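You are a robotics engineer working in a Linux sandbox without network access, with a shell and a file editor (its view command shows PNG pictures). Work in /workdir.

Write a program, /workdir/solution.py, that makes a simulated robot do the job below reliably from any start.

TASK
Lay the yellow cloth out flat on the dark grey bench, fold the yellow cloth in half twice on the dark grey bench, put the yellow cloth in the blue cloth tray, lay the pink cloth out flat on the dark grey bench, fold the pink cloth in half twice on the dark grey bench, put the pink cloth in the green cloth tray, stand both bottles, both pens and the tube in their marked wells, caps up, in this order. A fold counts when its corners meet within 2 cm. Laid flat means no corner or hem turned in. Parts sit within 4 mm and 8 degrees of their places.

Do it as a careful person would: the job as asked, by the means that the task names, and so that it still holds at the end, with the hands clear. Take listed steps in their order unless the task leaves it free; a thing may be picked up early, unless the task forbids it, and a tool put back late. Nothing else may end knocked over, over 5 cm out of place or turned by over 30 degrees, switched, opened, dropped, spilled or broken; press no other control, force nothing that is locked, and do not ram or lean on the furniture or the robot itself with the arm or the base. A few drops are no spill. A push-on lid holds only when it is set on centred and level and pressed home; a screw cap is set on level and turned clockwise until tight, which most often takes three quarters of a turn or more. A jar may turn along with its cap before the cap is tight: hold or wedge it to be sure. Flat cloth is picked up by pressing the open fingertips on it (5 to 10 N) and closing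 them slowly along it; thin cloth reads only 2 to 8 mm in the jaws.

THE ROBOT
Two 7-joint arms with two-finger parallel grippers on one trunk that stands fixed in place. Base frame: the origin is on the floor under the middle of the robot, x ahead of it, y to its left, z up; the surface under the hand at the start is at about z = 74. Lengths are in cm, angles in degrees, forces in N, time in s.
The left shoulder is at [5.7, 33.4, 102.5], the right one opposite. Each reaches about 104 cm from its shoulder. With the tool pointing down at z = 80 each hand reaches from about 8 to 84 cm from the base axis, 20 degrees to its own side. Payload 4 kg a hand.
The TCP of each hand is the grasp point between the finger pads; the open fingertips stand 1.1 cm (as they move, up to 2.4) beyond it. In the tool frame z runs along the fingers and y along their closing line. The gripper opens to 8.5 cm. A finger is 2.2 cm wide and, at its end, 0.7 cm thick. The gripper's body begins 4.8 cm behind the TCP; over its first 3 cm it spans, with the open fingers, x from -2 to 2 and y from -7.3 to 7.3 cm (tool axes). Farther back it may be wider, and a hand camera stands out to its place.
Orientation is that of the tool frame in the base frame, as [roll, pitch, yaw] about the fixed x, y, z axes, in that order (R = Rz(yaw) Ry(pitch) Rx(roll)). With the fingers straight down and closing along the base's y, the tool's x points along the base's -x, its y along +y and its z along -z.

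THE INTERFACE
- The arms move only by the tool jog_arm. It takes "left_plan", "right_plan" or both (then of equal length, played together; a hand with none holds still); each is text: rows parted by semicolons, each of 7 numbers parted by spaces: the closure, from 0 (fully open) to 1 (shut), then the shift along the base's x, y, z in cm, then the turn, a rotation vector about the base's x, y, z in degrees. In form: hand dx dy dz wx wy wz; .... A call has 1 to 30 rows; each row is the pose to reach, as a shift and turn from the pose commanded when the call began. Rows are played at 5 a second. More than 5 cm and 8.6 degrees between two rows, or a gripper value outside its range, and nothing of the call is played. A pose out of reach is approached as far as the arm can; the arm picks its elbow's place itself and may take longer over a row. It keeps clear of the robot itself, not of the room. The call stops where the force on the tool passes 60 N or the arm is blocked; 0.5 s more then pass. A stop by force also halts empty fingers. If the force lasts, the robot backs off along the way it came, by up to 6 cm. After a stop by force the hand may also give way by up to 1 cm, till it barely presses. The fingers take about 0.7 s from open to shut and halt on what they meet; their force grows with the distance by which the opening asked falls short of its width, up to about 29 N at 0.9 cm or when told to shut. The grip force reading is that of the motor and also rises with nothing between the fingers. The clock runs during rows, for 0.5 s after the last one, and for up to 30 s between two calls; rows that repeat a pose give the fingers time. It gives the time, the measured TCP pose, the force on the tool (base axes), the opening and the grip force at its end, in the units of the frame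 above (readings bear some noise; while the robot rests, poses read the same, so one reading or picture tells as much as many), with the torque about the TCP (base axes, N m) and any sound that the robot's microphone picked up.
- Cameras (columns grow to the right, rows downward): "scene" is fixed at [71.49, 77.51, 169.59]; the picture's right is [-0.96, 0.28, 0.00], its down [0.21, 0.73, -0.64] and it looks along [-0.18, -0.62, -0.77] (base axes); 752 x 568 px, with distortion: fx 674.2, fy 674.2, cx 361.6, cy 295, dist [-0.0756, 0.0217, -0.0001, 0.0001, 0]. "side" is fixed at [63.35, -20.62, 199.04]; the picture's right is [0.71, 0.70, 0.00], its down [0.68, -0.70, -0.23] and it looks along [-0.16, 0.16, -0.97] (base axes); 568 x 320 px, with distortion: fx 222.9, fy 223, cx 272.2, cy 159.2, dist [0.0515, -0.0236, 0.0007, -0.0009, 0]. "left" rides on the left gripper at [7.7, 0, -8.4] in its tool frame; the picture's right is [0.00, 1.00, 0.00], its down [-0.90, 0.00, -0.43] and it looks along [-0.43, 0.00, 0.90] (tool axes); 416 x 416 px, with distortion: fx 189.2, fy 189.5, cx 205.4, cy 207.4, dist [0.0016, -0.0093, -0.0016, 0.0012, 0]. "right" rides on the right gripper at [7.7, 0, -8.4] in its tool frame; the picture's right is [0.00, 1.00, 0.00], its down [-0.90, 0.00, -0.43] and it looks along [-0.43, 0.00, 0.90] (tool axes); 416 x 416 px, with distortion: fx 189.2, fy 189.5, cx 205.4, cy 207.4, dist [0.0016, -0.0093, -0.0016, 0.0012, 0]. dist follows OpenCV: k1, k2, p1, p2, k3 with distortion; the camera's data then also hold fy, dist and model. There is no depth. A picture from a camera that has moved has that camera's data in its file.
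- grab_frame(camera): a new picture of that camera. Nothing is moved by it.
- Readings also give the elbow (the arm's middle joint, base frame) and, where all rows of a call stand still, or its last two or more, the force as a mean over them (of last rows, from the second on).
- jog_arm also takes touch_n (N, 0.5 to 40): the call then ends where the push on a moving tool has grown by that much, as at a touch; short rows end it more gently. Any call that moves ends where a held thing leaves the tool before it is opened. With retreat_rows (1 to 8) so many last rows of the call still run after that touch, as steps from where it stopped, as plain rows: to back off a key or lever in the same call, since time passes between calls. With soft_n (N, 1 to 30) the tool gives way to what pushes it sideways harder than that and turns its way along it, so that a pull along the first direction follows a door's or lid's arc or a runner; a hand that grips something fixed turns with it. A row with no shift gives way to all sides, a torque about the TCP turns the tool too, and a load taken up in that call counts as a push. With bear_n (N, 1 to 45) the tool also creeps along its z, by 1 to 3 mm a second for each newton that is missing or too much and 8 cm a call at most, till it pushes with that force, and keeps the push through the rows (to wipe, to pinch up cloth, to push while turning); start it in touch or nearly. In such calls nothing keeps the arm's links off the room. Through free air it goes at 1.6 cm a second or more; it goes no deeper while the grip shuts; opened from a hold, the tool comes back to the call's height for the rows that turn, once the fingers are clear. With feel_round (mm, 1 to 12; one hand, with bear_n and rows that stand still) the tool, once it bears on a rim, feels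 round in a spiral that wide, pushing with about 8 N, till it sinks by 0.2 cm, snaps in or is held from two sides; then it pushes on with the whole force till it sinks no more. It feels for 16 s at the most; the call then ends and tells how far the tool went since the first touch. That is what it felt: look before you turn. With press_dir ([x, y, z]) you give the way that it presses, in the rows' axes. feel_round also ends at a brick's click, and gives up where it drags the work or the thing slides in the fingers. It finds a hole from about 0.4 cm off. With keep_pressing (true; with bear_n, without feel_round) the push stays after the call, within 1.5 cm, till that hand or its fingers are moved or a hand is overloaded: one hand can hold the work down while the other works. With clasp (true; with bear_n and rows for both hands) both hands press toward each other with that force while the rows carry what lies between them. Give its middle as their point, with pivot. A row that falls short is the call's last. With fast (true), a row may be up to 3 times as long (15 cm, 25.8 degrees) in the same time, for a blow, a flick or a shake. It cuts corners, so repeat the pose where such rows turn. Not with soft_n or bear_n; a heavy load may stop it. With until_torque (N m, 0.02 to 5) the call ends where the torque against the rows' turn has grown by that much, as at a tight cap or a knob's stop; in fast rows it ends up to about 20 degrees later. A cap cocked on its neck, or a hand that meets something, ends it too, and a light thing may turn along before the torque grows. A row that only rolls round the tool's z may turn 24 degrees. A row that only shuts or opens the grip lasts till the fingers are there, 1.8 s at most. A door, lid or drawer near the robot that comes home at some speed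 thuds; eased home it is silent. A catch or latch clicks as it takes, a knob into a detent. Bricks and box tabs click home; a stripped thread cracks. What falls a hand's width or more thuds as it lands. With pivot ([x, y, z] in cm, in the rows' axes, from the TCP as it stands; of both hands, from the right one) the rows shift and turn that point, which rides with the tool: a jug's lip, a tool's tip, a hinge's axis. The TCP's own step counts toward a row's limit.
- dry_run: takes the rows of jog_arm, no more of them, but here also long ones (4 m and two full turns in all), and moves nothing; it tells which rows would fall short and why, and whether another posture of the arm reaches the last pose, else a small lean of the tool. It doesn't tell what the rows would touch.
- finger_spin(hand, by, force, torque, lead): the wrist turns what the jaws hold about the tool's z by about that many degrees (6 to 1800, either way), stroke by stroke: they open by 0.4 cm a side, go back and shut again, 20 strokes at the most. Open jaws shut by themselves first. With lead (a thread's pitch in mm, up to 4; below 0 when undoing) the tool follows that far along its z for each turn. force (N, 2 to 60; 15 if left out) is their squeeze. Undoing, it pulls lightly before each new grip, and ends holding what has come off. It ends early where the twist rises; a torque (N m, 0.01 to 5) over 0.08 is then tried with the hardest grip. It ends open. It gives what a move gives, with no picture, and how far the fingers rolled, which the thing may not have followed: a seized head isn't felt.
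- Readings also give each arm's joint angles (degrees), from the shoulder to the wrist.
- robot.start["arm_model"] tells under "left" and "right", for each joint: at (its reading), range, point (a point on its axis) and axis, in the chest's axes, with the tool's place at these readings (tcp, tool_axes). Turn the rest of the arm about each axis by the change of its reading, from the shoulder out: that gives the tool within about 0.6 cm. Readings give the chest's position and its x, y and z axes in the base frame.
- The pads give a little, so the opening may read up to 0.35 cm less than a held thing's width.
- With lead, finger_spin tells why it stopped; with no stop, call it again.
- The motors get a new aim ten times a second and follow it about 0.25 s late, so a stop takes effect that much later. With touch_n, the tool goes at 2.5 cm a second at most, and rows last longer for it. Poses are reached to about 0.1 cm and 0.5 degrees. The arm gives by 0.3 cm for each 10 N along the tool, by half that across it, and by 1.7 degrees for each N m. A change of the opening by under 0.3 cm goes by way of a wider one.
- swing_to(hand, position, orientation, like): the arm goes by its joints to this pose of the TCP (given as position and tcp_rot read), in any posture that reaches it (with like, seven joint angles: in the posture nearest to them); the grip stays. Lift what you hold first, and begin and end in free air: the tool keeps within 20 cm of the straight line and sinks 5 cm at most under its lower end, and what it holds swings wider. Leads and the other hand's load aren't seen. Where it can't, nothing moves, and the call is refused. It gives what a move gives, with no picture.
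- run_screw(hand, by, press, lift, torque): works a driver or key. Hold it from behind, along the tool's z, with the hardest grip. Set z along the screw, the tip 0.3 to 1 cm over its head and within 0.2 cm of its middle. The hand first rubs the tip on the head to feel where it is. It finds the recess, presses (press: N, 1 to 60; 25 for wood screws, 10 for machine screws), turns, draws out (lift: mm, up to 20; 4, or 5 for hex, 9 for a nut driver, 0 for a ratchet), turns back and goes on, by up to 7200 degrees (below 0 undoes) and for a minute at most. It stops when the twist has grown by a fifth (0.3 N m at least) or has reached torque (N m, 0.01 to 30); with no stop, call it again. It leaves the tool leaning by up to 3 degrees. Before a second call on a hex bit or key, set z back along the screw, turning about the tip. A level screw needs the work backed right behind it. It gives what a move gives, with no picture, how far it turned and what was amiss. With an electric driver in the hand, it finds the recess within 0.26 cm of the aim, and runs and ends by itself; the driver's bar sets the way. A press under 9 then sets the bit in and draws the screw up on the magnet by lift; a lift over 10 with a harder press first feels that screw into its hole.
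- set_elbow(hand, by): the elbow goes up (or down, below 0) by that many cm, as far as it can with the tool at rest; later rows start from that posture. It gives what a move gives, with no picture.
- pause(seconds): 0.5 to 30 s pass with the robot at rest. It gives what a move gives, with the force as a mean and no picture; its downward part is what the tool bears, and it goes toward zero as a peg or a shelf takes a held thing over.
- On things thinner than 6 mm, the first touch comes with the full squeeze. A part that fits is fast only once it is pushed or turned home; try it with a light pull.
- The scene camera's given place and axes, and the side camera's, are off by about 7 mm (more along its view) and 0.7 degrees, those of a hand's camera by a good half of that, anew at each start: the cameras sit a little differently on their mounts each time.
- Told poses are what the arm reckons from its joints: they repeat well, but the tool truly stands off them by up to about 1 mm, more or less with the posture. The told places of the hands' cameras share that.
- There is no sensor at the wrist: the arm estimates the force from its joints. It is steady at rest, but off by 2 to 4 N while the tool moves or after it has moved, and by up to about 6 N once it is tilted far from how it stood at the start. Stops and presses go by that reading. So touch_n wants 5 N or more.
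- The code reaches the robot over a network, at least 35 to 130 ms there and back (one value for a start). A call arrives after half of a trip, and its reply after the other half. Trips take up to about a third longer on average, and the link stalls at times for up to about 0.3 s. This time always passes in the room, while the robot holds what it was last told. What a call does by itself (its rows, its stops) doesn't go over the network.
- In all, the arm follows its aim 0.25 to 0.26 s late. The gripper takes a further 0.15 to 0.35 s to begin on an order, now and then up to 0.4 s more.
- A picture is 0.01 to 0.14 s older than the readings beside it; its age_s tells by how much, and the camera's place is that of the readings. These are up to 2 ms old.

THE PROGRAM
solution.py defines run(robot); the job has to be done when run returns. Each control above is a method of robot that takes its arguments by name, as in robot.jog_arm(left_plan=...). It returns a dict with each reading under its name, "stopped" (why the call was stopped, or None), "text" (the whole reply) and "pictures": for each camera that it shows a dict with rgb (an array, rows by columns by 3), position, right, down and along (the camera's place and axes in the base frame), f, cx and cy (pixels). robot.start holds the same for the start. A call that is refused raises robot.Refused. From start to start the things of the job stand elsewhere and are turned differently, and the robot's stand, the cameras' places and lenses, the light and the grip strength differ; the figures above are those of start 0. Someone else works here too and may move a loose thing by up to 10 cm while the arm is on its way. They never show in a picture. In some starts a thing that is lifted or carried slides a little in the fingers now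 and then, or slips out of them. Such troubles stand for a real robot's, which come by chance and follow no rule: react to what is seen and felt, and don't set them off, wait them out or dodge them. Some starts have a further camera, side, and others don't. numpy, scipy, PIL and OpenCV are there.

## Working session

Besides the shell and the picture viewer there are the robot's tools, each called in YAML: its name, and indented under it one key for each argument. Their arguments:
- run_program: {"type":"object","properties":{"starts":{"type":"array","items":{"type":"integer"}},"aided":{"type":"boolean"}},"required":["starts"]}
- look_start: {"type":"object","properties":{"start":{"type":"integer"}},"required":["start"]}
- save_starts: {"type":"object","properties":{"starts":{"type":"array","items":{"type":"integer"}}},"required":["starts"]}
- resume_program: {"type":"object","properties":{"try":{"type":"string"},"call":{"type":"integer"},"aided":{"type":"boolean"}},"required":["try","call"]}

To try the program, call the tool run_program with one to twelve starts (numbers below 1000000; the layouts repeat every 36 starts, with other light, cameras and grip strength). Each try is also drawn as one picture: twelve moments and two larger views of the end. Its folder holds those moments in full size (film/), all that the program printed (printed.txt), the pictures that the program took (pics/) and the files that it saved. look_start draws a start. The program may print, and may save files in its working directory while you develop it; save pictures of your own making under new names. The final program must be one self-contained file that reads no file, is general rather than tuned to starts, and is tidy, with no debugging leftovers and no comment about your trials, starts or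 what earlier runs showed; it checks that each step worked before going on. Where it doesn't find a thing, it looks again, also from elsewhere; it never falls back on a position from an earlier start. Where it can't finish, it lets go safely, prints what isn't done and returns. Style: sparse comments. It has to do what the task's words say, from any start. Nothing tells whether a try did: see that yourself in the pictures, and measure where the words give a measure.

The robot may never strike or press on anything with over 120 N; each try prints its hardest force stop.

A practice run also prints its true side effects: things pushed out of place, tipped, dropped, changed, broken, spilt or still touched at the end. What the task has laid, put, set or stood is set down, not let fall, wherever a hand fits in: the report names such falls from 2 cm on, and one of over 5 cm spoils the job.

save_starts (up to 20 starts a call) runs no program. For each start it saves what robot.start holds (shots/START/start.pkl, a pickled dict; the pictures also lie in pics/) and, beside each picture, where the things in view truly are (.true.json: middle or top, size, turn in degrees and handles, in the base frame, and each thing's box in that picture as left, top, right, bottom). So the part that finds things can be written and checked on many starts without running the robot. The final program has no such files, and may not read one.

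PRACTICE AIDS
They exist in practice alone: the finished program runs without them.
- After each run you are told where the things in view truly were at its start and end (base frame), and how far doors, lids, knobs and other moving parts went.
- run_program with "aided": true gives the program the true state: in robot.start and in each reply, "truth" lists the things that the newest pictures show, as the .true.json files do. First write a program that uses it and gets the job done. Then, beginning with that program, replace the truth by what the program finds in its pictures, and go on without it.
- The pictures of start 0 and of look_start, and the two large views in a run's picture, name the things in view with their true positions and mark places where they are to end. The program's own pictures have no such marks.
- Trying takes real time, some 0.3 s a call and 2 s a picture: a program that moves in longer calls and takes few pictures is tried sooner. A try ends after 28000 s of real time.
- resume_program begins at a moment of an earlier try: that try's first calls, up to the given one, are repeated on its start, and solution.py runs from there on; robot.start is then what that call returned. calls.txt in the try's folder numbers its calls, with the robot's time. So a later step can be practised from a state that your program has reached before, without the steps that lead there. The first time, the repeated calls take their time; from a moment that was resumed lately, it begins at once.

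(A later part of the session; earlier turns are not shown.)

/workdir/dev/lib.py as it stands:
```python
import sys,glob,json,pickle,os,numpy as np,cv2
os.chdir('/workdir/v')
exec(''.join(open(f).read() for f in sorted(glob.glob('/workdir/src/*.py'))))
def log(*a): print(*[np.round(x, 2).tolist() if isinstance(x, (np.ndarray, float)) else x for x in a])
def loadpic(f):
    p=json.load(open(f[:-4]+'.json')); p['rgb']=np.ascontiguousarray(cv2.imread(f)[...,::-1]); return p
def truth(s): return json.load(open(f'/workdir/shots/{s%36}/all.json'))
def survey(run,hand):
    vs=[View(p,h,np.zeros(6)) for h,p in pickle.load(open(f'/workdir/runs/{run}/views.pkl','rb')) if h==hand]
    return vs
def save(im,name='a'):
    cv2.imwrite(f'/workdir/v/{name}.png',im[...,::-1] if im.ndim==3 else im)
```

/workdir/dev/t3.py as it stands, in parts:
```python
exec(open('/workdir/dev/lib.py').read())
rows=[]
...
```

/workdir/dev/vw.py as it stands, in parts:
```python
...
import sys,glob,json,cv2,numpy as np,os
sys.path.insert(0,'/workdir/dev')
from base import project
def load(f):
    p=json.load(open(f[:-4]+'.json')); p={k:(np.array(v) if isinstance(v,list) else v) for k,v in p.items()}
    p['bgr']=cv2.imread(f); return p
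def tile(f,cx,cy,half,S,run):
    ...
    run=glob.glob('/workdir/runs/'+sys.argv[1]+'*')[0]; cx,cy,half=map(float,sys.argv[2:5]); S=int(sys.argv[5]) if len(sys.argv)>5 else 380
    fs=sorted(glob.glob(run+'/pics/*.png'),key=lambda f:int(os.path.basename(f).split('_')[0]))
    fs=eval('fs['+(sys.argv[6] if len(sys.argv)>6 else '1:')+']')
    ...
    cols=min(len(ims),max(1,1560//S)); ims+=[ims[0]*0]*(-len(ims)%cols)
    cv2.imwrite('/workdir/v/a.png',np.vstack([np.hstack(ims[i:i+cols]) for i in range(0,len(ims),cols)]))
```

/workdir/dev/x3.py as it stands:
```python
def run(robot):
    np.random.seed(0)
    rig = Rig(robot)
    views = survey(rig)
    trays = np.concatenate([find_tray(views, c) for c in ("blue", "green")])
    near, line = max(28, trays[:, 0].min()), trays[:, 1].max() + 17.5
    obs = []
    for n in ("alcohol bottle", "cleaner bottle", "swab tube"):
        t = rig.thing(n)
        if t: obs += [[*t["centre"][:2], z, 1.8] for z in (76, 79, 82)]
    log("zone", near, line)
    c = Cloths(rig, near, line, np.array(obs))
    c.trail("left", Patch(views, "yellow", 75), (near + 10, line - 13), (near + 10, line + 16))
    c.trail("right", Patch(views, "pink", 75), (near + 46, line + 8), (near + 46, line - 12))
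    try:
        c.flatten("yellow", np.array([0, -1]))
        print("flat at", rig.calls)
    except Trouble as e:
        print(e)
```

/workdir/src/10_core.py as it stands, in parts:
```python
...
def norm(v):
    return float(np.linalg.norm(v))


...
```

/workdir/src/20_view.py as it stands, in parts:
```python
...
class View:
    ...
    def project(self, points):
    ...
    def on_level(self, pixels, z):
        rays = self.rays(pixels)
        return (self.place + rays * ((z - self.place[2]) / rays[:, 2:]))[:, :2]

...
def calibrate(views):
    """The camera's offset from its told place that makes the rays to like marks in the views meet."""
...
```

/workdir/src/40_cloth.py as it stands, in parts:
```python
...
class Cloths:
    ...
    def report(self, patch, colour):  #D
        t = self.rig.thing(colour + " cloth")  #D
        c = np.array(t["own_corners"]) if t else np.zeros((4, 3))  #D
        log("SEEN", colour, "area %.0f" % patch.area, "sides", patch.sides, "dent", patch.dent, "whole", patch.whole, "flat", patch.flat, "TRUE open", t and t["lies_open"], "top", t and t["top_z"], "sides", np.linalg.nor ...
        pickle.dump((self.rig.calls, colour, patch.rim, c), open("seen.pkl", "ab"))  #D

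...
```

run_program:
  starts: [4,5,14,29]
  aided: true

```text
start 4: the program ran to its end; ended at 740 s after 291 calls; force stops 2, the hardest at 69 N; side effects: none; picture: runs/035_start4/film.png
truly, at the start (base frame, cm): yellow cloth middle [62.1, 10.7, 75.9], its own corners [[54.1, 14.6, 74.1], [54.3, 6.1, 74.1], [70.7, 10.0, 74.1], [62.2, 18.2, 74.3]], 29% lying open; dark grey bench top [63.8, 2.0, 74.0], turned -90.0 degrees; blue cloth tray top [64.3, -29.5, 74.4], turned -90.0 degrees; pink cloth middle [69.4, -9.5, 75.8], its own corners [[59.9, -13.2, 74.1], [67.1, -10.2, 74.1], [81.9, -12.4, 74.1], [66.7, -13.5, 77.4]], 28% lying open; green cloth tray top [41.8, -29.5, 74.4], turned -90.0 degrees; kit block middle [65.4, 35.5, 75.5], turned -100.0 degrees; alcohol bottle middle [52.5, 34.1, 78.7], turned -89.0 degrees; cleaner bottle middle [28.8, 45.3, 78.7], turned -130.0 degrees; swab tube middle [34.9, 43.2, 78.1], turned 22.0 degrees; flux pen middle [45.4, 37.5, 74.8], turned 23.0 degrees; oil pen middle [36.6, 33.6, 74.8], turned -3.0 degrees; green cloth tray middle [41.8, -29.5, 75.2], turned -90.0 degrees; blue cloth tray middle [64.3, -29.5, 75.2], turned -90.0 degrees
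truly, at the end (base frame, cm): yellow cloth middle [41.7, -5.5, 74.6], its own corners [[57.5, -16.9, 74.7], [35.6, -9.3, 74.1], [33.8, 9.3, 74.1], [36.1, -10.3, 74.1]], 44% lying open; dark grey bench top [63.8, 2.0, 74.0], turned -90.0 degrees; blue cloth tray top [64.3, -29.5, 74.4], turned -90.0 degrees; pink cloth middle [81.1, -9.7, 76.2], its own corners [[72.8, -9.8, 74.1], [79.3, -10.5, 74.1], [79.0, -1.2, 74.1], [86.7, -10.1, 74.1]], 22% lying open; green cloth tray top [41.8, -29.5, 74.4], turned -90.0 degrees; kit block middle [65.4, 35.5, 75.5], turned -100.0 degrees; alcohol bottle middle [52.5, 34.1, 78.7], turned -89.0 degrees; cleaner bottle middle [28.8, 45.3, 78.7], turned -130.0 degrees; swab tube middle [34.9, 43.2, 78.1], turned 22.0 degrees; flux pen middle [45.4, 37.5, 74.8], turned 23.0 degrees; oil pen middle [36.6, 33.6, 74.8], turned -3.0 degrees; green cloth tray middle [41.8, -29.5, 75.2], turned -90.0 degrees; blue cloth tray middle [64.3, -29.5, 75.2], turned -90.0 degrees
the yellow cloth would not lie flat

start 5: the program ran to its end; ended at 449 s after 190 calls; force stops 0; side effects: none; picture: runs/035_start5/film.png
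truly, at the start (base frame, cm): yellow cloth middle [56.5, 6.1, 75.9], its own corners [[48.1, 11.0, 74.1], [52.8, 3.3, 74.1], [64.8, 7.2, 74.1], [57.0, 13.1, 74.4]], 30% lying open; dark grey bench top [58.8, -3.0, 74.0], turned -90.0 degrees; blue cloth tray top [59.3, -34.5, 74.4], turned -90.0 degrees; pink cloth middle [59.5, -12.9, 75.6], its own corners [[49.5, -17.2, 74.1], [56.6, -14.5, 74.1], [69.3, -20.6, 74.1], [59.6, -17.4, 75.1]], 31% lying open; green cloth tray top [36.8, -34.5, 74.4], turned -90.0 degrees; kit block middle [61.2, 26.8, 75.5], turned -175.0 degrees; alcohol bottle middle [49.9, 44.7, 78.7], turned -121.0 degrees; cleaner bottle middle [41.3, 38.4, 78.7], turned 79.0 degrees; swab tube middle [43.0, 31.4, 78.1], turned 76.0 degrees; flux pen middle [37.6, 26.9, 74.8], turned 3.0 degrees; oil pen middle [33.1, 31.9, 74.8], turned -7.0 degrees; blue cloth tray middle [59.3, -34.5, 75.2], turned -90.0 degrees; green cloth tray middle [36.8, -34.5, 75.2], turned -90.0 degrees; black plug middle [50.4, 56.3, 74.6], turned -90.0 degrees
truly, at the end (base frame, cm): yellow cloth middle [56.3, -6.3, 74.2], its own corners [[64.8, -19.8, 74.4], [45.0, -20.3, 74.1], [43.9, 6.9, 74.1], [65.3, 6.5, 74.1]], 76% lying open; dark grey bench top [58.8, -3.0, 74.0], turned -90.0 degrees; blue cloth tray top [59.3, -34.5, 74.4], turned -90.0 degrees; pink cloth middle [70.0, -12.9, 75.4], its own corners [[66.0, -3.9, 74.1], [73.3, -17.8, 74.1], [75.5, -26.9, 74.1], [71.3, -19.3, 74.3]], 30% lying open; green cloth tray top [36.8, -34.5, 74.4], turned -90.0 degrees; kit block middle [61.2, 26.8, 75.5], turned -175.0 degrees; alcohol bottle middle [49.9, 44.7, 78.7], turned -121.0 degrees; cleaner bottle middle [41.3, 38.4, 78.7], turned 79.0 degrees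; swab tube middle [43.0, 31.4, 78.1], turned 76.0 degrees; flux pen middle [37.6, 26.9, 74.8], turned 3.0 degrees; oil pen middle [33.1, 31.9, 74.8], turned -7.0 degrees; blue cloth tray middle [59.3, -34.5, 75.2], turned -90.0 degrees; tissue box middle [88.3, -27.0, 76.7], turned -91.0 degrees; green cloth tray middle [36.8, -34.5, 75.2], turned -90.0 degrees; finger cot box middle [88.8, -42.0, 77.5], turned -90.0 degrees
the yellow cloth would not lie flat

start 14: the program ran to its end; ended at 549 s after 229 calls; force stops 0; side effects: none; picture: runs/035_start14/film.png
truly, at the start (base frame, cm): yellow cloth middle [65.8, 1.6, 76.2], its own corners [[58.0, 3.4, 74.1], [57.9, -3.9, 75.9], [74.0, 4.2, 74.1], [64.3, 8.7, 75.5]], 27% lying open; dark grey bench top [63.8, -13.0, 74.0], turned -90.0 degrees; blue cloth tray top [64.3, -44.5, 74.4], turned -90.0 degrees; pink cloth middle [59.2, -22.8, 75.7], its own corners [[50.9, -27.9, 74.1], [57.3, -25.2, 74.1], [68.0, -30.5, 74.2], [59.1, -28.5, 76.1]], 31% lying open; green cloth tray top [41.8, -44.5, 74.4], turned -90.0 degrees; kit block middle [67.9, 18.1, 75.5], turned -92.0 degrees; alcohol bottle middle [54.3, 12.8, 78.7], turned -88.0 degrees; cleaner bottle middle [48.2, 12.6, 78.7], turned 167.0 degrees; swab tube middle [53.1, 25.2, 78.1], turned 168.0 degrees; flux pen middle [41.8, 18.6, 74.8], turned 10.0 degrees; oil pen middle [34.8, 24.6, 74.8], turned 23.0 degrees; green cloth tray middle [41.8, -44.5, 75.2], turned -90.0 degrees; blue cloth tray middle [64.3, -44.5, 75.2], turned -90.0 degrees
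truly, at the end (base frame, cm): yellow cloth middle [54.3, -16.2, 74.6], its own corners [[66.8, -28.4, 74.2], [64.6, -6.9, 74.4], [42.6, -2.5, 75.1], [42.1, -27.9, 75.3]], 83% lying open; dark grey bench top [63.8, -13.0, 74.0], turned -90.0 degrees; blue cloth tray top [64.3, -44.5, 74.4], turned -90.0 degrees; pink cloth middle [73.0, -22.2, 75.2], its own corners [[67.0, -11.2, 74.1], [77.7, -18.8, 74.1], [77.6, -32.0, 74.1], [71.5, -33.0, 74.1]], 34% lying open; green cloth tray top [41.8, -44.5, 74.4], turned -90.0 degrees; kit block middle [67.9, 18.1, 75.5], turned -92.0 degrees; alcohol bottle middle [54.3, 12.8, 78.7], turned -88.0 degrees; cleaner bottle middle [48.2, 12.6, 78.7], turned 167.0 degrees; swab tube middle [53.1, 25.2, 78.1], turned 168.0 degrees; flux pen middle [41.8, 18.6, 74.8], turned 10.0 degrees; oil pen middle [34.8, 24.6, 74.8], turned 23.0 degrees; blue cloth tray middle [64.3, -44.5, 75.2], turned -90.0 degrees; green cloth tray middle [41.8, -44.5, 75.2], turned -90.0 degrees; tissue box middle [93.3, -37.0, 76.7], turned -91.0 degrees; finger cot box middle [93.8, -52.0, 77.5], turned -90.0 degrees
the yellow cloth would not lie flat

start 29: the program ran to its end; ended at 565 s after 213 calls; force stops 0; side effects: none; picture: runs/035_start29/film.png
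truly, at the start (base frame, cm): yellow cloth middle [73.0, 18.5, 75.8], its own corners [[64.5, 23.2, 74.1], [67.2, 13.7, 74.2], [79.7, 17.1, 74.1], [75.3, 26.6, 74.3]], 32% lying open; dark grey bench top [68.8, 7.0, 74.0], turned -90.0 degrees; blue cloth tray top [69.3, -24.5, 74.4], turned -90.0 degrees; pink cloth middle [69.1, -3.2, 75.8], its own corners [[59.3, -6.3, 74.1], [66.7, -3.4, 74.1], [81.8, -9.8, 74.1], [67.9, -5.3, 76.1]], 31% lying open; green cloth tray top [46.8, -24.5, 74.4], turned -90.0 degrees; kit block middle [72.7, 40.1, 75.5], turned -119.0 degrees; alcohol bottle middle [40.2, 50.1, 78.7], turned -50.0 degrees; cleaner bottle middle [58.5, 38.4, 78.7], turned -172.0 degrees; swab tube middle [58.2, 30.7, 78.1], turned 19.0 degrees; flux pen middle [48.3, 43.4, 74.8], turned 13.0 degrees; oil pen middle [40.4, 29.1, 74.8], turned -32.0 degrees; green cloth tray middle [46.8, -24.5, 75.2], turned -90.0 degrees; blue cloth tray middle [69.3, -24.5, 75.2], turned -90.0 degrees; black plug middle [60.3, 66.3, 74.6], turned -90.0 degrees
truly, at the end (base frame, cm): yellow cloth middle [61.4, 1.9, 74.5], its own corners [[50.9, -13.4, 74.1], [72.8, -9.8, 74.2], [70.8, 16.8, 74.1], [48.1, 14.0, 74.1]], 80% lying open; dark grey bench top [68.8, 7.0, 74.0], turned -90.0 degrees; blue cloth tray top [69.3, -24.5, 74.4], turned -90.0 degrees; pink cloth middle [80.5, -5.6, 75.6], its own corners [[78.5, 3.9, 74.1], [80.6, 0.9, 74.6], [84.5, -13.4, 74.2], [80.8, -11.8, 74.1]], 26% lying open; green cloth tray top [46.8, -24.5, 74.4], turned -90.0 degrees; kit block middle [72.7, 40.1, 75.5], turned -119.0 degrees; alcohol bottle middle [40.2, 50.1, 78.7], turned -50.0 degrees; cleaner bottle middle [58.5, 38.4, 78.7], turned -172.0 degrees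; swab tube middle [58.2, 30.7, 78.1], turned 19.0 degrees; flux pen middle [48.3, 43.4, 74.8], turned 13.0 degrees; oil pen middle [40.4, 29.1, 74.8], turned -32.0 degrees; blue cloth tray middle [69.3, -24.5, 75.2], turned -90.0 degrees; green cloth tray middle [46.8, -24.5, 75.2], turned -90.0 degrees; tissue box middle [98.3, -17.0, 76.7], turned -91.0 degrees; finger cot box middle [98.8, -32.0, 77.5], turned -90.0 degrees
the yellow cloth would not lie flat
```

```bash
cd /workdir
cat > dev/sv.py <<'EOF'
# sv.py RUN [size] [slice]: ortho pictures at each SEEN, true corners marked
import sys,glob,pickle,cv2,numpy as np,os
sys.path.insert(0,'/workdir/dev')
from vw import *
S=int(sys.argv[2]) if len(sys.argv)>2 else 220
rows=[]
for name in sys.argv[1].split(','):
    run=glob.glob('/workdir/runs/'+name)[0] if '_' in name else glob.glob('/workdir/runs/'+name+'*')[0]
    f=open(run+'/seen.pkl','rb'); seen=[]
    while True:
        try: seen.append(pickle.load(f))
        except EOFError: break
    seen=eval('seen['+(sys.argv[3] if len(sys.argv)>3 else ':')+']')
    fs=sorted(glob.glob(run+'/pics/*.png'),key=lambda f:int(os.path.basename(f).split('_')[0]))
    grabs=[int(l.split()[0][1:]) for l in open(run+'/log.txt') if l.startswith('#') and ' grab ' in l]
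    fs=fs[len(fs)-len(grabs):]
    ims=[]
    for n,col,rim,c in seen:
        m=(rim.min(0)+rim.max(0))/2; half=max(19,np.ptp(rim,axis=0).max()/2+1)
        im=tile(fs[grabs.index(n)],m[0],m[1],half,S,run)
        im[-16:,:90]=0; cv2.putText(im,'#%d'%n,(3,S-4),0,.45,(0,255,255))
        for k,p in enumerate(c):
            cv2.putText(im,str(k),(int((m[1]-p[1]+half)/(2*half)*S)-3,int((m[0]-p[0]+half)/(2*half)*S)+4),0,.35,(0,0,255))
        ims.append(im)
    cols=max(1,1560//S); ims+=[ims[0]*0]*(-len(ims)%cols)
    rows+=[np.hstack(ims[i:i+cols]) for i in range(0,len(ims),cols)]
cv2.imwrite('/workdir/v/a.png',np.vstack(rows))
EOF
python3 dev/sv.py 035_start5,035_start14 220; for s in 5 14; do grep -E "^(ROUND|REGRIP|lay|SEEN)" runs/035_start$s/log.txt | sed -E 's/\[\[.*//; s/whole True//' | cut -c1-170; done
```

```text
SEEN yellow area 200 sides [21.65, 13.27, 21.65, 13.27] dent 5.99  flat False TRUE open 0.28 top 80.0 sides [5.33, 21.44, 7.49, 13.1] 
ROUND 0 careful False keeper right [array([35.14372072, 12.77379361, 76.18313995]), array([32.06932531, -1.95839074, 76.05      ])]
lay careful False way -1 turn 11.4 span 14.98 taut 22.29
SEEN yellow area 395 sides [25.19, 19.81, 27.74, 11.43] dent 1.8  flat False TRUE open 0.51 top 80.6 sides [16.69, 18.69, 13.69, 27.04] 
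SEEN yellow area 420 sides [27.39, 21.59, 27.43, 10.08] dent 2.45  flat False TRUE open 0.56 top 77.6 sides [18.54, 21.44, 13.69, 27.07] 
ROUND 1 careful True keeper None [array([36.47782768,  4.05184039, 76.05      ]), array([ 45.30847894, -17.41876267,  76.05      ])]
lay careful True way 1 turn -22.5 span 23.08 taut 24.08
SEEN yellow area 541 sides [23.21, 27.15, 16.73, 26.96] dent 0.62  flat False TRUE open 0.74 top 77.0 sides [23.24, 27.55, 17.32, 26.61] 
ROUND 2 careful True keeper None [array([52.93723329,  8.6957674 , 76.05      ]), array([ 47.2229869 , -13.81490021,  76.05      ])]
lay careful True way -1 turn 14.44 span 23.06 taut 24.18
SEEN yellow area 539 sides [19.8, 27.17, 19.12, 27.17] dent 0.74  flat False TRUE open 0.75 top 76.0 sides [20.85, 26.33, 19.51, 27.4] 
ROUND 3 careful True keeper None [array([43.48677402,  4.62893748, 76.05      ]), array([ 43.31343996, -18.77116128,  76.05      ])]
lay careful True way 1 turn 0.22 span 23.17 taut 23.94
SEEN yellow area 610 sides [27.22, 21.51, 26.87, 23.16] dent 0.83  flat False TRUE open 0.83 top 77.2 sides [21.01, 27.25, 22.91, 27.3] 
ROUND 4 careful True keeper None [array([44.78859134,  5.00590492, 76.05      ]), array([ 46.00078771, -18.19899706,  76.05      ])]
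lay careful True way -1 turn -3.08 span 23.06 taut 24.02
SEEN yellow area 547 sides [20.09, 27.05, 19.28, 27.66] dent 0.81  flat False TRUE open 0.74 top 76.0 sides [20.68, 26.68, 19.48, 27.47] 
ROUND 5 careful True keeper None [array([45.16670019,  3.52267382, 76.05      ]), array([ 43.25906459, -19.88921762,  76.05      ])]
lay careful True way 1 turn 4.86 span 23.03 taut 24.5
SEEN yellow area 568 sides [20.63, 27.64, 20.72, 26.85] dent 1.31  flat False TRUE open 0.77 top 76.0 sides [20.93, 27.34, 20.67, 26.49] 
ROUND 6 careful True keeper None [array([48.96875611,  8.60960676, 76.05      ]), array([ 45.33437028, -14.23510414,  76.05      ])]
lay careful True way -1 turn 9.19 span 22.91 taut 23.95
SEEN yellow area 543 sides [20.1, 27.1, 18.95, 27.48] dent 0.84  flat False TRUE open 0.74 top 75.9 sides [20.72, 26.55, 19.48, 27.61] 
ROUND 7 careful True keeper None [array([44.95499326,  3.35503618, 76.05      ]), array([ 42.87609633, -19.85931286,  76.05      ])]
lay careful True way 1 turn 4.89 span 23.12 taut 24.38
SEEN yellow area 613 sides [27.54, 17.47, 27.65, 27.16] dent 1.67  flat False TRUE open 0.84 top 76.3 sides [19.06, 27.4, 26.79, 26.8] 
ROUND 8 careful True keeper None [array([43.64968733,  0.57537404, 76.05      ]), array([ 50.23243934, -21.77133673,  76.05      ])]
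lay careful True way -1 turn -16.28 span 23.08 taut 24.09
SEEN yellow area 567 sides [26.96, 21.61, 27.27, 19.61] dent 0.58  flat False TRUE open 0.78 top 76.0 sides [21.84, 27.2, 19.46, 27.48] 
ROUND 9 careful True keeper None [array([43.22736941,  6.54640354, 76.05      ]), array([ 44.78965406, -17.06145345,  76.05      ])]
lay careful True way 1 turn -4.08 span 23.34 taut 24.46
SEEN yellow area 524 sides [18.19, 27.71, 19.41, 26.81] dent 1.58  flat False TRUE open 0.72 top 76.1 sides [20.42, 27.35, 19.25, 26.91] 
ROUND 10 careful True keeper None [array([50.98579652,  5.97077731, 76.05      ]), array([ 49.60033989, -17.23562127,  76.05      ])]
lay careful True way -1 turn 3.56 span 23.01 taut 24.17
SEEN yellow area 536 sides [27.57, 19.19, 26.96, 19.45] dent 0.82  flat False TRUE open 0.73 top 75.4 sides [20.11, 26.9, 19.7, 27.6] 
ROUND 11 careful True keeper None [array([43.32688937,  5.34284786, 76.05      ]), array([ 43.67395392, -18.25754135,  76.05      ])]
lay careful True way 1 turn -0.66 span 23.32 taut 24.24
SEEN yellow area 150 sides [20.81, 4.54, 14.36, 14.12] dent 4.04  flat False TRUE open 0.21 top 80.5 sides [5.41, 10.27, 17.22, 11.48] 
ROUND 0 careful False keeper left [array([48.29470777, -5.20239567, 76.05      ]), array([34.7606686 , -1.08972334, 76.18313995])]
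lay careful False way 1 turn 107.45 span 14.24 taut 25.72
SEEN yellow area 282 sides [24.41, 19.71, 24.41, 19.71] dent 12.68  flat False TRUE open 0.3 top 83.2 sides [17.02, 9.33, 14.52, 24.5] 
REGRIP left [51.4, -9.6] 0.31 [array([62.2 , -4.24, 80.49]), array([ 55.77857665, -12.05319978,  76.32140979])]
lay careful False way -1 turn 39.54 span 9.88 taut 14.64
SEEN yellow area 240 sides [20.93, 13.01, 21.8, 12.62] dent 5.41 whole False flat False TRUE open 0.33 top 79.8 sides [17.49, 0.7, 8.73, 9.48] 
SEEN yellow area 242 sides [21.7, 13.23, 21.67, 12.37] dent 5.5  flat False TRUE open 0.33 top 79.8 sides [17.49, 0.7, 8.73, 9.48] 
ROUND 1 careful False keeper right [array([ 37.98537019, -10.01379719,  76.05      ]), array([ 42.98178315, -27.48118904,  76.05      ])]
lay careful False way 1 turn -15.73 span 17.92 taut 29.82
SEEN yellow area 316 sides [31.46, 14.96, 31.46, 14.96] dent 10.2  flat False TRUE open 0.4 top 79.8 sides [17.25, 14.71, 15.11, 26.24] 
SEEN yellow area 313 sides [30.78, 14.76, 30.78, 14.76] dent 9.36  flat False TRUE open 0.43 top 78.0 sides [17.53, 14.71, 15.11, 26.93] 
ROUND 2 careful True keeper None [array([ 55.88449827, -10.29491878,  76.05      ]), array([ 67.14753951, -30.74167057,  76.05      ])]
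lay careful True way -1 turn -29.24 span 22.86 taut 25.74
SEEN yellow area 570 sides [26.19, 21.68, 27.22, 20.52] dent 2.21  flat False TRUE open 0.77 top 77.2 sides [20.93, 25.21, 20.76, 25.97] 
ROUND 3 careful False keeper right [array([47.50729545, -2.33053182, 76.05      ]), array([ 53.22958522, -21.05726749,  76.05      ])]
lay careful False way 1 turn -17.0 span 19.08 taut 19.42
SEEN yellow area 606 sides [25.43, 23.51, 22.38, 28.22] dent 3.03 whole False flat False TRUE open 0.81 top 79.6 sides [23.5, 21.03, 22.3, 27.13] 
SEEN yellow area 652 sides [27.72, 25.34, 21.82, 27.78] dent 1.42  flat False TRUE open 0.86 top 77.1 sides [25.14, 21.23, 22.3, 27.13] 
ROUND 4 careful True keeper None [array([47.36875611, -3.59039324, 76.05      ]), array([ 43.73437028, -26.43510414,  76.05      ])]
lay careful True way -1 turn 9.49 span 22.87 taut 23.67
SEEN yellow area 609 sides [23.34, 27.0, 22.63, 25.33] dent 1.4  flat False TRUE open 0.8 top 76.9 sides [22.68, 25.11, 22.95, 25.21] 
ROUND 5 careful False keeper left [array([51.66246079, -6.78759418, 76.05      ]), array([ 51.68973418, -26.06941884,  76.05      ])]
lay careful False way 1 turn 0.24 span 18.96 taut 19.52
SEEN yellow area 584 sides [27.63, 23.12, 24.57, 23.57] dent 4.8 whole False flat False TRUE open 0.8 top 79.3 sides [21.39, 21.68, 20.95, 26.78] 
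SEEN yellow area 604 sides [27.49, 23.47, 25.29, 22.13] dent 1.25  flat False TRUE open 0.8 top 77.3 sides [21.39, 20.9, 23.01, 26.78] 
ROUND 6 careful True keeper None [array([46.04694785, -6.83951836, 76.05      ]), array([ 48.12101916, -29.65430282,  76.05      ])]
lay careful True way -1 turn -4.87 span 22.72 taut 23.55
SEEN yellow area 585 sides [26.58, 23.46, 27.31, 19.68] dent 1.41  flat False TRUE open 0.78 top 77.0 sides [22.46, 24.95, 20.45, 25.41] 
ROUND 7 careful False keeper right [array([50.86719563, -5.06715875, 76.05      ]), array([ 52.2181475 , -24.46315584,  76.05      ])]
lay careful False way 1 turn -3.51 span 18.93 taut 18.97
SEEN yellow area 609 sides [28.46, 21.14, 25.36, 27.33] dent 4.85 whole False flat False TRUE open 0.81 top 80.6 sides [20.79, 21.89, 25.77, 26.86] 
SEEN yellow area 648 sides [28.18, 21.95, 25.45, 26.58] dent 1.72  flat False TRUE open 0.86 top 77.0 sides [20.26, 21.21, 25.77, 26.86] 
ROUND 8 careful True keeper None [array([45.67715919, -8.75158163, 76.05      ]), array([ 48.27370199, -31.77426109,  76.05      ])]
lay careful True way -1 turn -6.29 span 23.09 taut 24.1
SEEN yellow area 649 sides [26.73, 23.83, 27.24, 24.18] dent 1.49  flat False TRUE open 0.87 top 76.3 sides [22.38, 25.07, 23.82, 25.98] 
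ROUND 9 careful False keeper right [array([50.42652194, -5.03953208, 76.05      ]), array([ 52.80012094, -24.31147619,  76.05      ])]
SEEN yellow area 654 sides [27.58, 25.29, 25.35, 24.7] dent 2.09  flat False TRUE open 0.87 top 77.0 sides [22.6, 24.36, 23.12, 26.9] 
ROUND 10 careful False keeper right [array([50.44707194, -6.09810767, 76.05      ]), array([ 52.77788758, -23.31328195,  76.05      ])]
lay careful False way 1 turn -7.74 span 17.0 taut 17.4
SEEN yellow area 520 sides [26.59, 22.72, 23.24, 23.96] dent 6.8 whole False flat False TRUE open 0.72 top 80.6 sides [19.95, 18.85, 23.95, 25.01] 
REGRIP right [43.2, -10.0] 0.29 [array([ 47.2828414 , -12.70931838,  76.05      ]), array([ 62.2 , -25.53,  80.53])]
lay careful False way 1 turn -49.53 span 19.43 taut 21.14
SEEN yellow area 436 sides [26.21, 22.42, 15.96, 27.27] dent 4.49  flat False TRUE open 0.58 top 77.5 sides [19.38, 11.33, 17.57, 25.53] 
ROUND 11 careful False keeper right [array([63.19530652, -5.89999775, 76.05      ]), array([ 50.08993622, -18.28611507,  76.05      ])]
lay careful False way -1 turn 47.24 span 17.56 taut 18.22
SEEN yellow area 450 sides [24.54, 16.07, 27.08, 23.82] dent 5.25 whole False flat False TRUE open 0.77 top 79.2 sides [19.29, 24.41, 20.16, 19.81] 
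REGRIP right [57.0, -27.4] 0.36 [array([ 52.78875958, -24.41085051,  76.27378757]), array([ 38.17, -25.87,  80.51])]
lay careful False way 1 turn 85.27 span 14.67 taut 16.08
```

View /workdir/v/a.png

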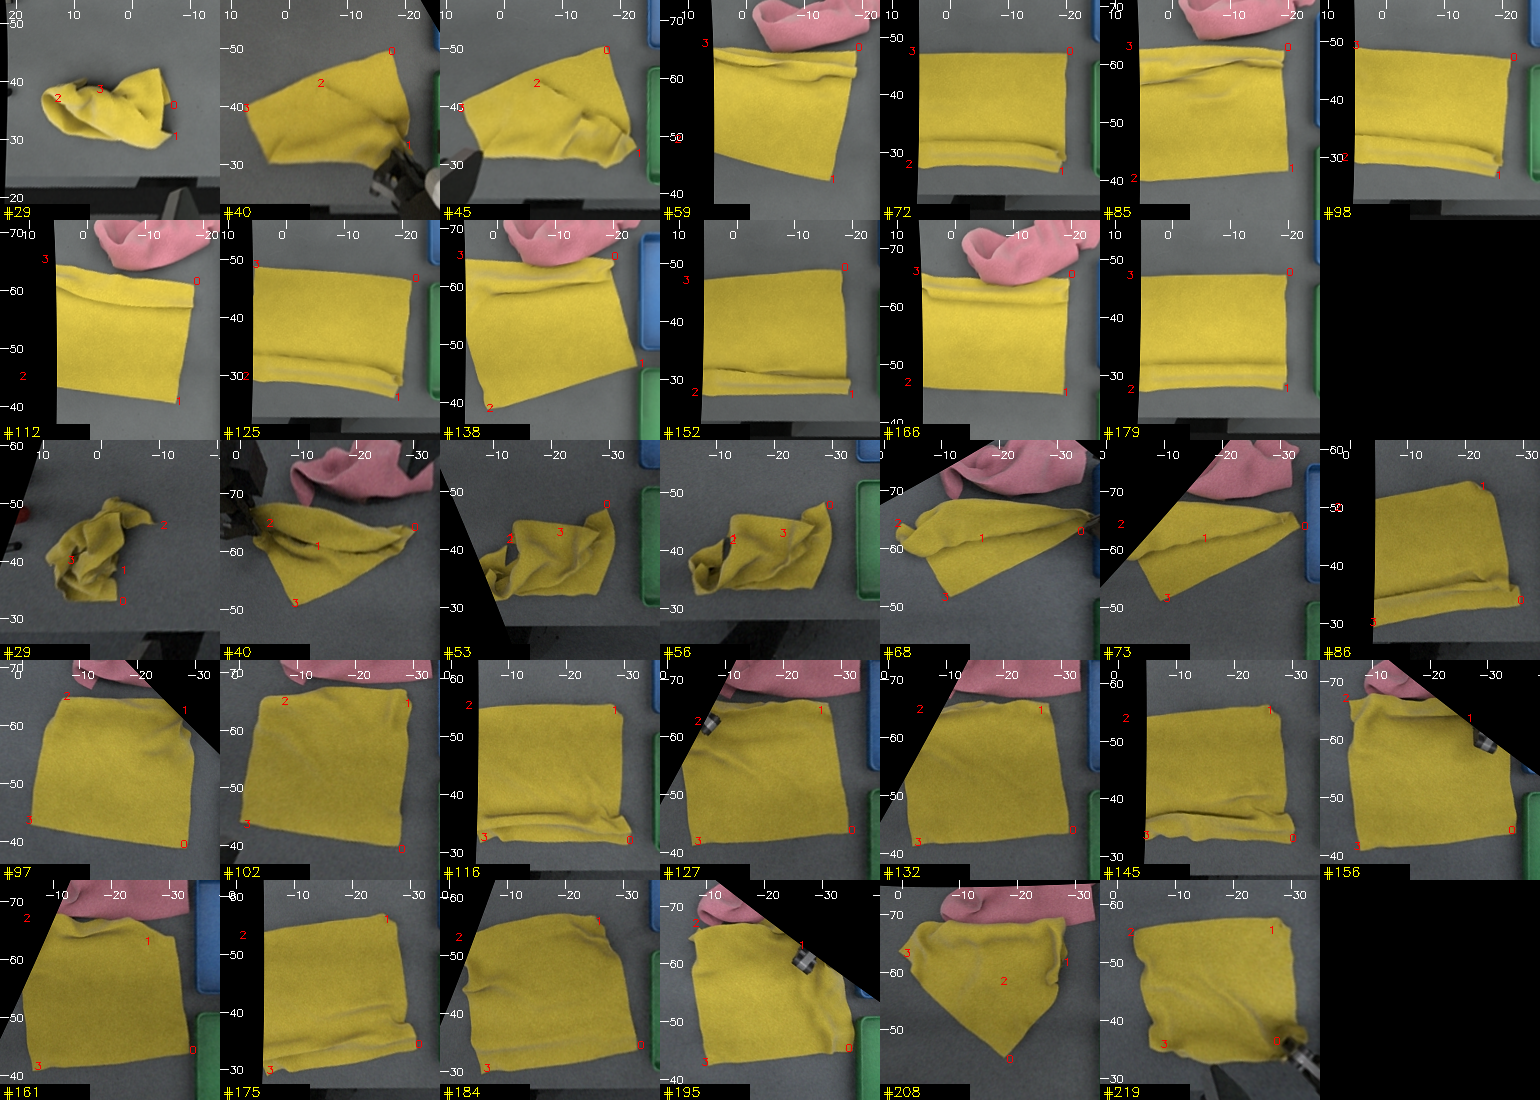

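```bash
cd /workdir; python3 dev/sv.py 035_start4,035_start29 195 ":16"; for s in 4 5 14 29; do awk '/^#/{s+=$3} END{print s}' runs/035_start$s/log.txt; done; ls -la --time-style=full-iso runs/035_start4/solution.py runs/035_start4/film.png dev/x3.py; sed -n '/^#60 /,/^#72 /p' runs/035_start5/log.txt | grep '^#' | cut -c1-200; grep -h -E "^#.*[a-z]{4,} [a-z]{3,} [a-z]{2,}" runs/035_start*/log.txt | sed -E 's/.*(\}|  ) //' | sed -E 's/[0-9.]+/N/g' | cut -c1-120| sort | uniq -c | sort -rn | head
```

```text
3084
1473
2026
1996
-rw-r--r-- 1 agent agent     803 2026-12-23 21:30:32.515243862 +0000 dev/x3.py
-rw-r--r-- 1 agent agent 1246760 1970-01-01 00:00:00.000000000 +0000 runs/035_start4/film.png
-rw-r--r-- 1 agent agent   38338 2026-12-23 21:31:11.070038223 +0000 runs/035_start4/solution.py
#60 jog_ 3s t=138.6 l 53.0 8.8 87.1 y76 l0,-0 F1,0,-1 w5.98/0 r 47.2 -13.8 87.0 y-104 l0,-0 F0,-1,-1 w6.05/0   
#61 jog_ 2s t=139.9 l 52.9 8.7 76.7 y76 l-0,0 F1,1,-0 w5.98/0 r 47.1 -13.9 76.7 y-104 l-0,-0 F0,-1,0 w6.05/0   
#62 jog_ 5s t=141.7 l 53.0 8.6 76.0 y76 l0,0 F0,1,8 w6.12/2 r 47.2 -13.8 76.0 y-104 l-0,-0 F-1,-2,8 w6.09/1  {'bear_n': 8, 'press_dir': [0, 0, -1]} 
#63 jog_ 40s t=154.8 l 53.0 8.5 76.6 y76 l0,-0 F-0,-1,8 w0.32/22 r 47.3 -13.8 76.6 y-104 l-0,0 F-1,0,8 w1.23/22  {'bear_n': 8, 'press_dir': [0, 0, -1]} 
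#64 jog_ 14s t=158.2 l 66.9 5.2 100.9 y90 l7,-3 F-1,2,-0 w0.32/22 r 66.8 -18.1 101.1 y-90 l-0,-0 F-1,-1,1 w1.19/22   
#65 jog_ 4s t=159.5 l 66.8 5.6 100.9 y90 l7,-3 F1,-2,-1 w0.32/21 r 66.8 -18.6 101.2 y-90 l-0,0 F0,2,1 w1.19/22  {'touch_n': 5} stopped in row 3 (right hand): the force on the tool changed by as much a
#66 jog_ 16s t=163.7 l 36.1 5.4 76.9 y90 l-0,0 F1,-1,2 w0.32/22 r 36.0 -18.4 76.9 y-90 l-0,-0 F-1,1,0 w1.19/22   
#67 jog_ 5s t=164.9 l 36.1 5.4 76.8 y90 l0,0 F-1,-0,4 w0.32/22 r 36.0 -18.4 76.7 y-90 l-0,-0 F-2,1,4 w1.23/22  {'bear_n': 5, 'press_dir': [0, 0, -1]} 
#68 jog_ 8s t=167.0 l 30.6 5.5 76.6 y90 l0,0 F0,1,-1 w6.05/0 r 30.6 -18.4 76.3 y-90 l0,0 F3,0,1 w6.05/0  {'bear_n': 5, 'press_dir': [0, 0, -1]} 
#69 jog_ 1s t=168.2 l 30.6 5.5 82.6 y90 l0,0 F1,0,-1 w6.09/0 r 30.5 -18.5 82.3 y-90 l0,0 F-1,-1,-0 w6.05/0   
#70 jog_ 2s t=170.1 l 46.0 6.0 107.0 y91 l-0,-0 F0,1,-0 w8.50/0 r 46.0 -19.0 107.0 y-90 l-0,-0 F-1,-0,-1 w8.47/0   
#71 grab 1s t=170.1 left  
#72 grab 1s t=170.1 right  
     32 stopped in row N (left hand): the force on the tool changed by as much as was asked; the commanded pose now lies on the 
     27 stopped in row N (right hand): the force on the tool changed by as much as was asked; the commanded pose now lies on the
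      3 stopped in row N (right hand): the held thing left the tool; the commanded pose is now the measured one
      1 stopped in row N (left hand): the held thing left the tool; the commanded pose is now the measured one
      1 stopped in row N (left hand): the force on the tool passed its limit at N N (the readings are from after the stop); the 
      1 stopped in row N (left hand): the force on the tool passed its limit at N N (the readings are from after the stop) (hand
      1 stopped in row N (left hand): the arm was blocked (arm near the other arm); the commanded pose is now the measured one
```

View /workdir/v/a.png

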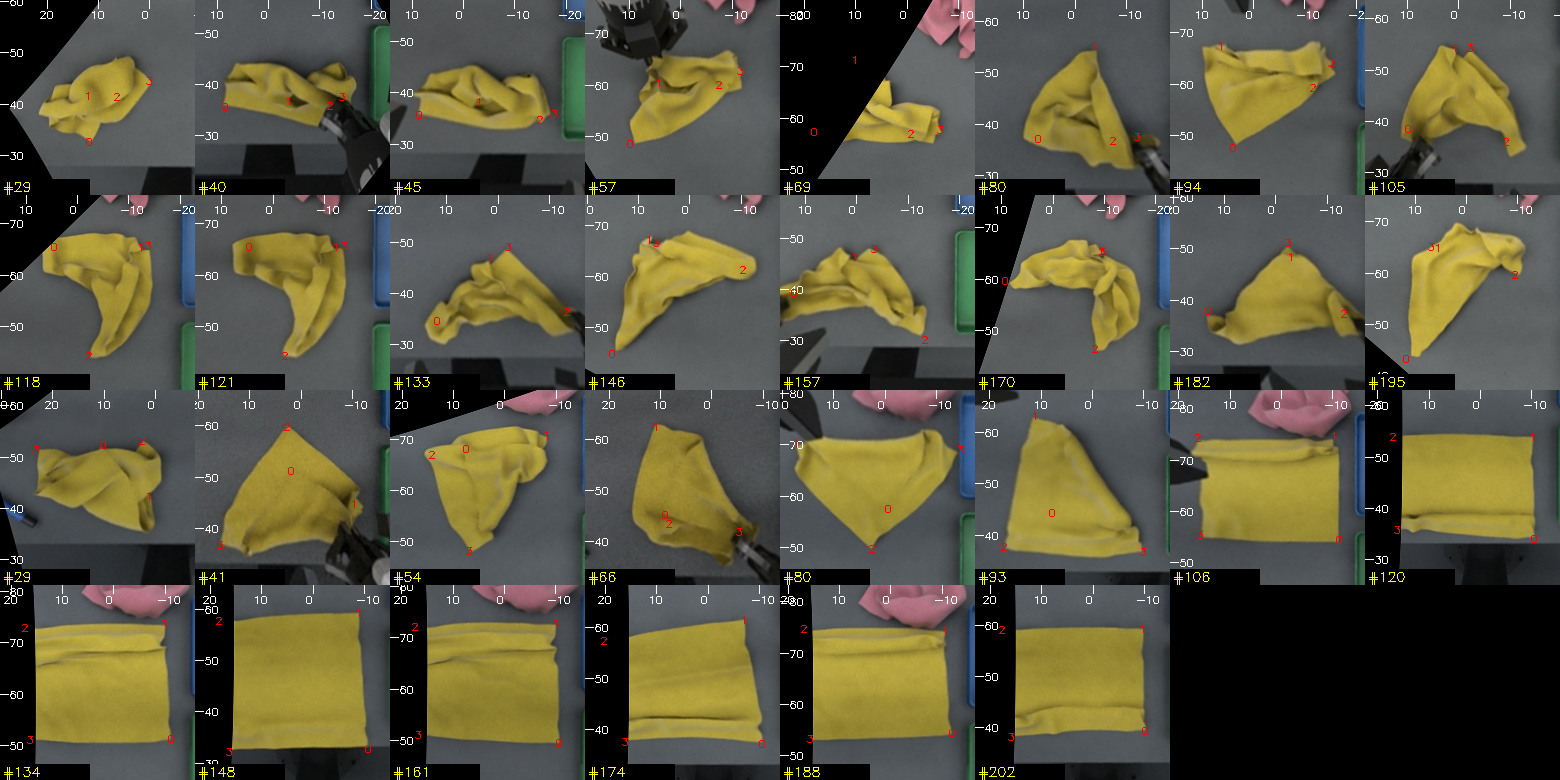

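```bash
cd /workdir
cat > dev/t4.py <<'EOF'
exec(open('/workdir/dev/lib.py').read())
def log(*a): pass
rows=[[],[]]
for run,s in (('034_start0',0),('034_start3',3),('034_start18',18),('035_start4',4),('035_start14',14)):
    T=truth(s)
    for r,(c,h) in enumerate((('yellow','left'),('pink','right'))):
        vs=survey(run,h); calibrate(vs)
        m=np.array(T[c+' cloth']['centre'])
        v=min([v for v in vs if 30<v.project(m)[1]<200],key=lambda v:norm((v.place-m)[:2]))
        S=300;half=14
        g=np.arange(S)*2*half/S-half
        G=np.stack(np.meshgrid(m[0]-g,m[1]-g,indexing='ij'),-1)
        uv=v.project(np.dstack([G,np.full(G.shape[:2],74.5)])).astype(np.float32)
        im=cv2.remap(v.rgb,uv[...,0],uv[...,1],cv2.INTER_CUBIC)
        for k,p in enumerate(T[c+' cloth']['own_corners']):
            q=v.on_level(v.project(p),74.5)[0]
            cv2.putText(im,str(k),(int((m[1]-q[1]+half)/(2*half)*S)-3,int((m[0]-q[0]+half)/(2*half)*S)+4),0,.4,(0,0,255))
        rows[r].append(im)
save(np.vstack([np.hstack(r) for r in rows]))
EOF
python3 dev/t4.py; for s in 4 14; do sed -n '/^zone/,/^#20 /p' runs/035_start$s/log.txt | cut -c1-150; done
```

```text
zone 32.4 -1.7
#10 jog_ 3s t=13.8 r 38.0 -36.0 103.9 y-150 l-0,-0 F1,-2,-1 w8.53/0   
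#11 jog_ 4s t=17.4 l 58.0 9.3 87.0 y124 l-0,0 F0,-1,-2 w6.05/0   
#12 jog_ 2s t=18.6 l 57.9 9.3 77.8 y124 l0,-0 F1,-2,1 w6.05/0   
#13 jog_ 7s t=21.0 l 58.0 9.3 76.2 y124 l1,-0 F0,-0,7 w6.12/2  {'bear_n': 8, 'press_dir': [0, 0, -1]} 
#14 jog_ 35s t=29.6 l 58.0 9.2 76.8 y124 l1,-0 F2,-1,8 w0.40/33  {'bear_n': 8, 'press_dir': [0, 0, -1]} 
#15 jog_ 33s t=36.2 l 42.1 5.5 89.5 y123 l0,-1 F1,-1,-0 w0.40/33   
#16 jog_ 7s t=37.6 l 42.5 14.3 80.4 y124 l0,0 F2,-0,0 w0.40/33   
#17 jog_ 5s t=39.2 l 42.5 14.3 80.4 y124 l0,0 F0,-2,-1 w4.00/0   
#18 jog_ 2s t=40.2 l 42.4 14.3 87.1 y124 l0,0 F1,-1,-1 w4.00/0   
#19 jog_ 2s t=42.9 l 38.0 36.0 104.0 y150 l-0,-0 F1,-1,-1 w8.53/0   
#20 jog_ 3s t=45.5 r 62.5 -7.7 87.0 y-127 l-0,-0 F-0,-2,-0 w6.01/0   
zone 32.2 -16.9
#10 jog_ 3s t=13.4 r 38.0 -36.0 103.9 y-150 l0,-0 F-2,-0,1 w8.51/0   
#11 jog_ 4s t=17.8 l 61.9 -0.5 87.0 y127 l-0,-0 F0,0,0 w6.03/0   
#12 jog_ 3s t=19.0 l 62.0 -0.4 77.8 y127 l-0,-0 F1,-1,-0 w6.03/0   
#13 jog_ 8s t=21.4 l 62.0 -0.4 76.5 y127 l1,0 F-1,0,7 w6.10/2  {'bear_n': 8, 'press_dir': [0, 0, -1]} 
#14 jog_ 18s t=25.8 l 62.0 -0.7 77.1 y127 l0,-0 F-2,-1,8 w0.52/20  {'bear_n': 8, 'press_dir': [0, 0, -1]} 
#15 jog_ 24s t=32.4 l 42.1 -9.6 89.4 y127 l4,-7 F-1,-1,-0 w0.52/19   
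#16 jog_ 6s t=33.8 l 42.3 -0.8 80.5 y127 l-0,0 F-1,-0,-0 w0.52/19   
#17 jog_ 5s t=35.4 l 42.3 -0.8 80.4 y127 l-0,0 F-1,1,-1 w4.00/0   
#18 jog_ 3s t=36.5 l 42.3 -0.9 87.0 y127 l-0,0 F1,-0,-1 w4.00/0   
#19 jog_ 3s t=39.9 l 38.0 36.0 104.0 y150 l0,0 F1,0,-0 w8.51/0   
#20 jog_ 3s t=42.8 r 67.3 -25.4 87.1 y-174 l0,-0 F-1,1,1 w5.99/0   
```

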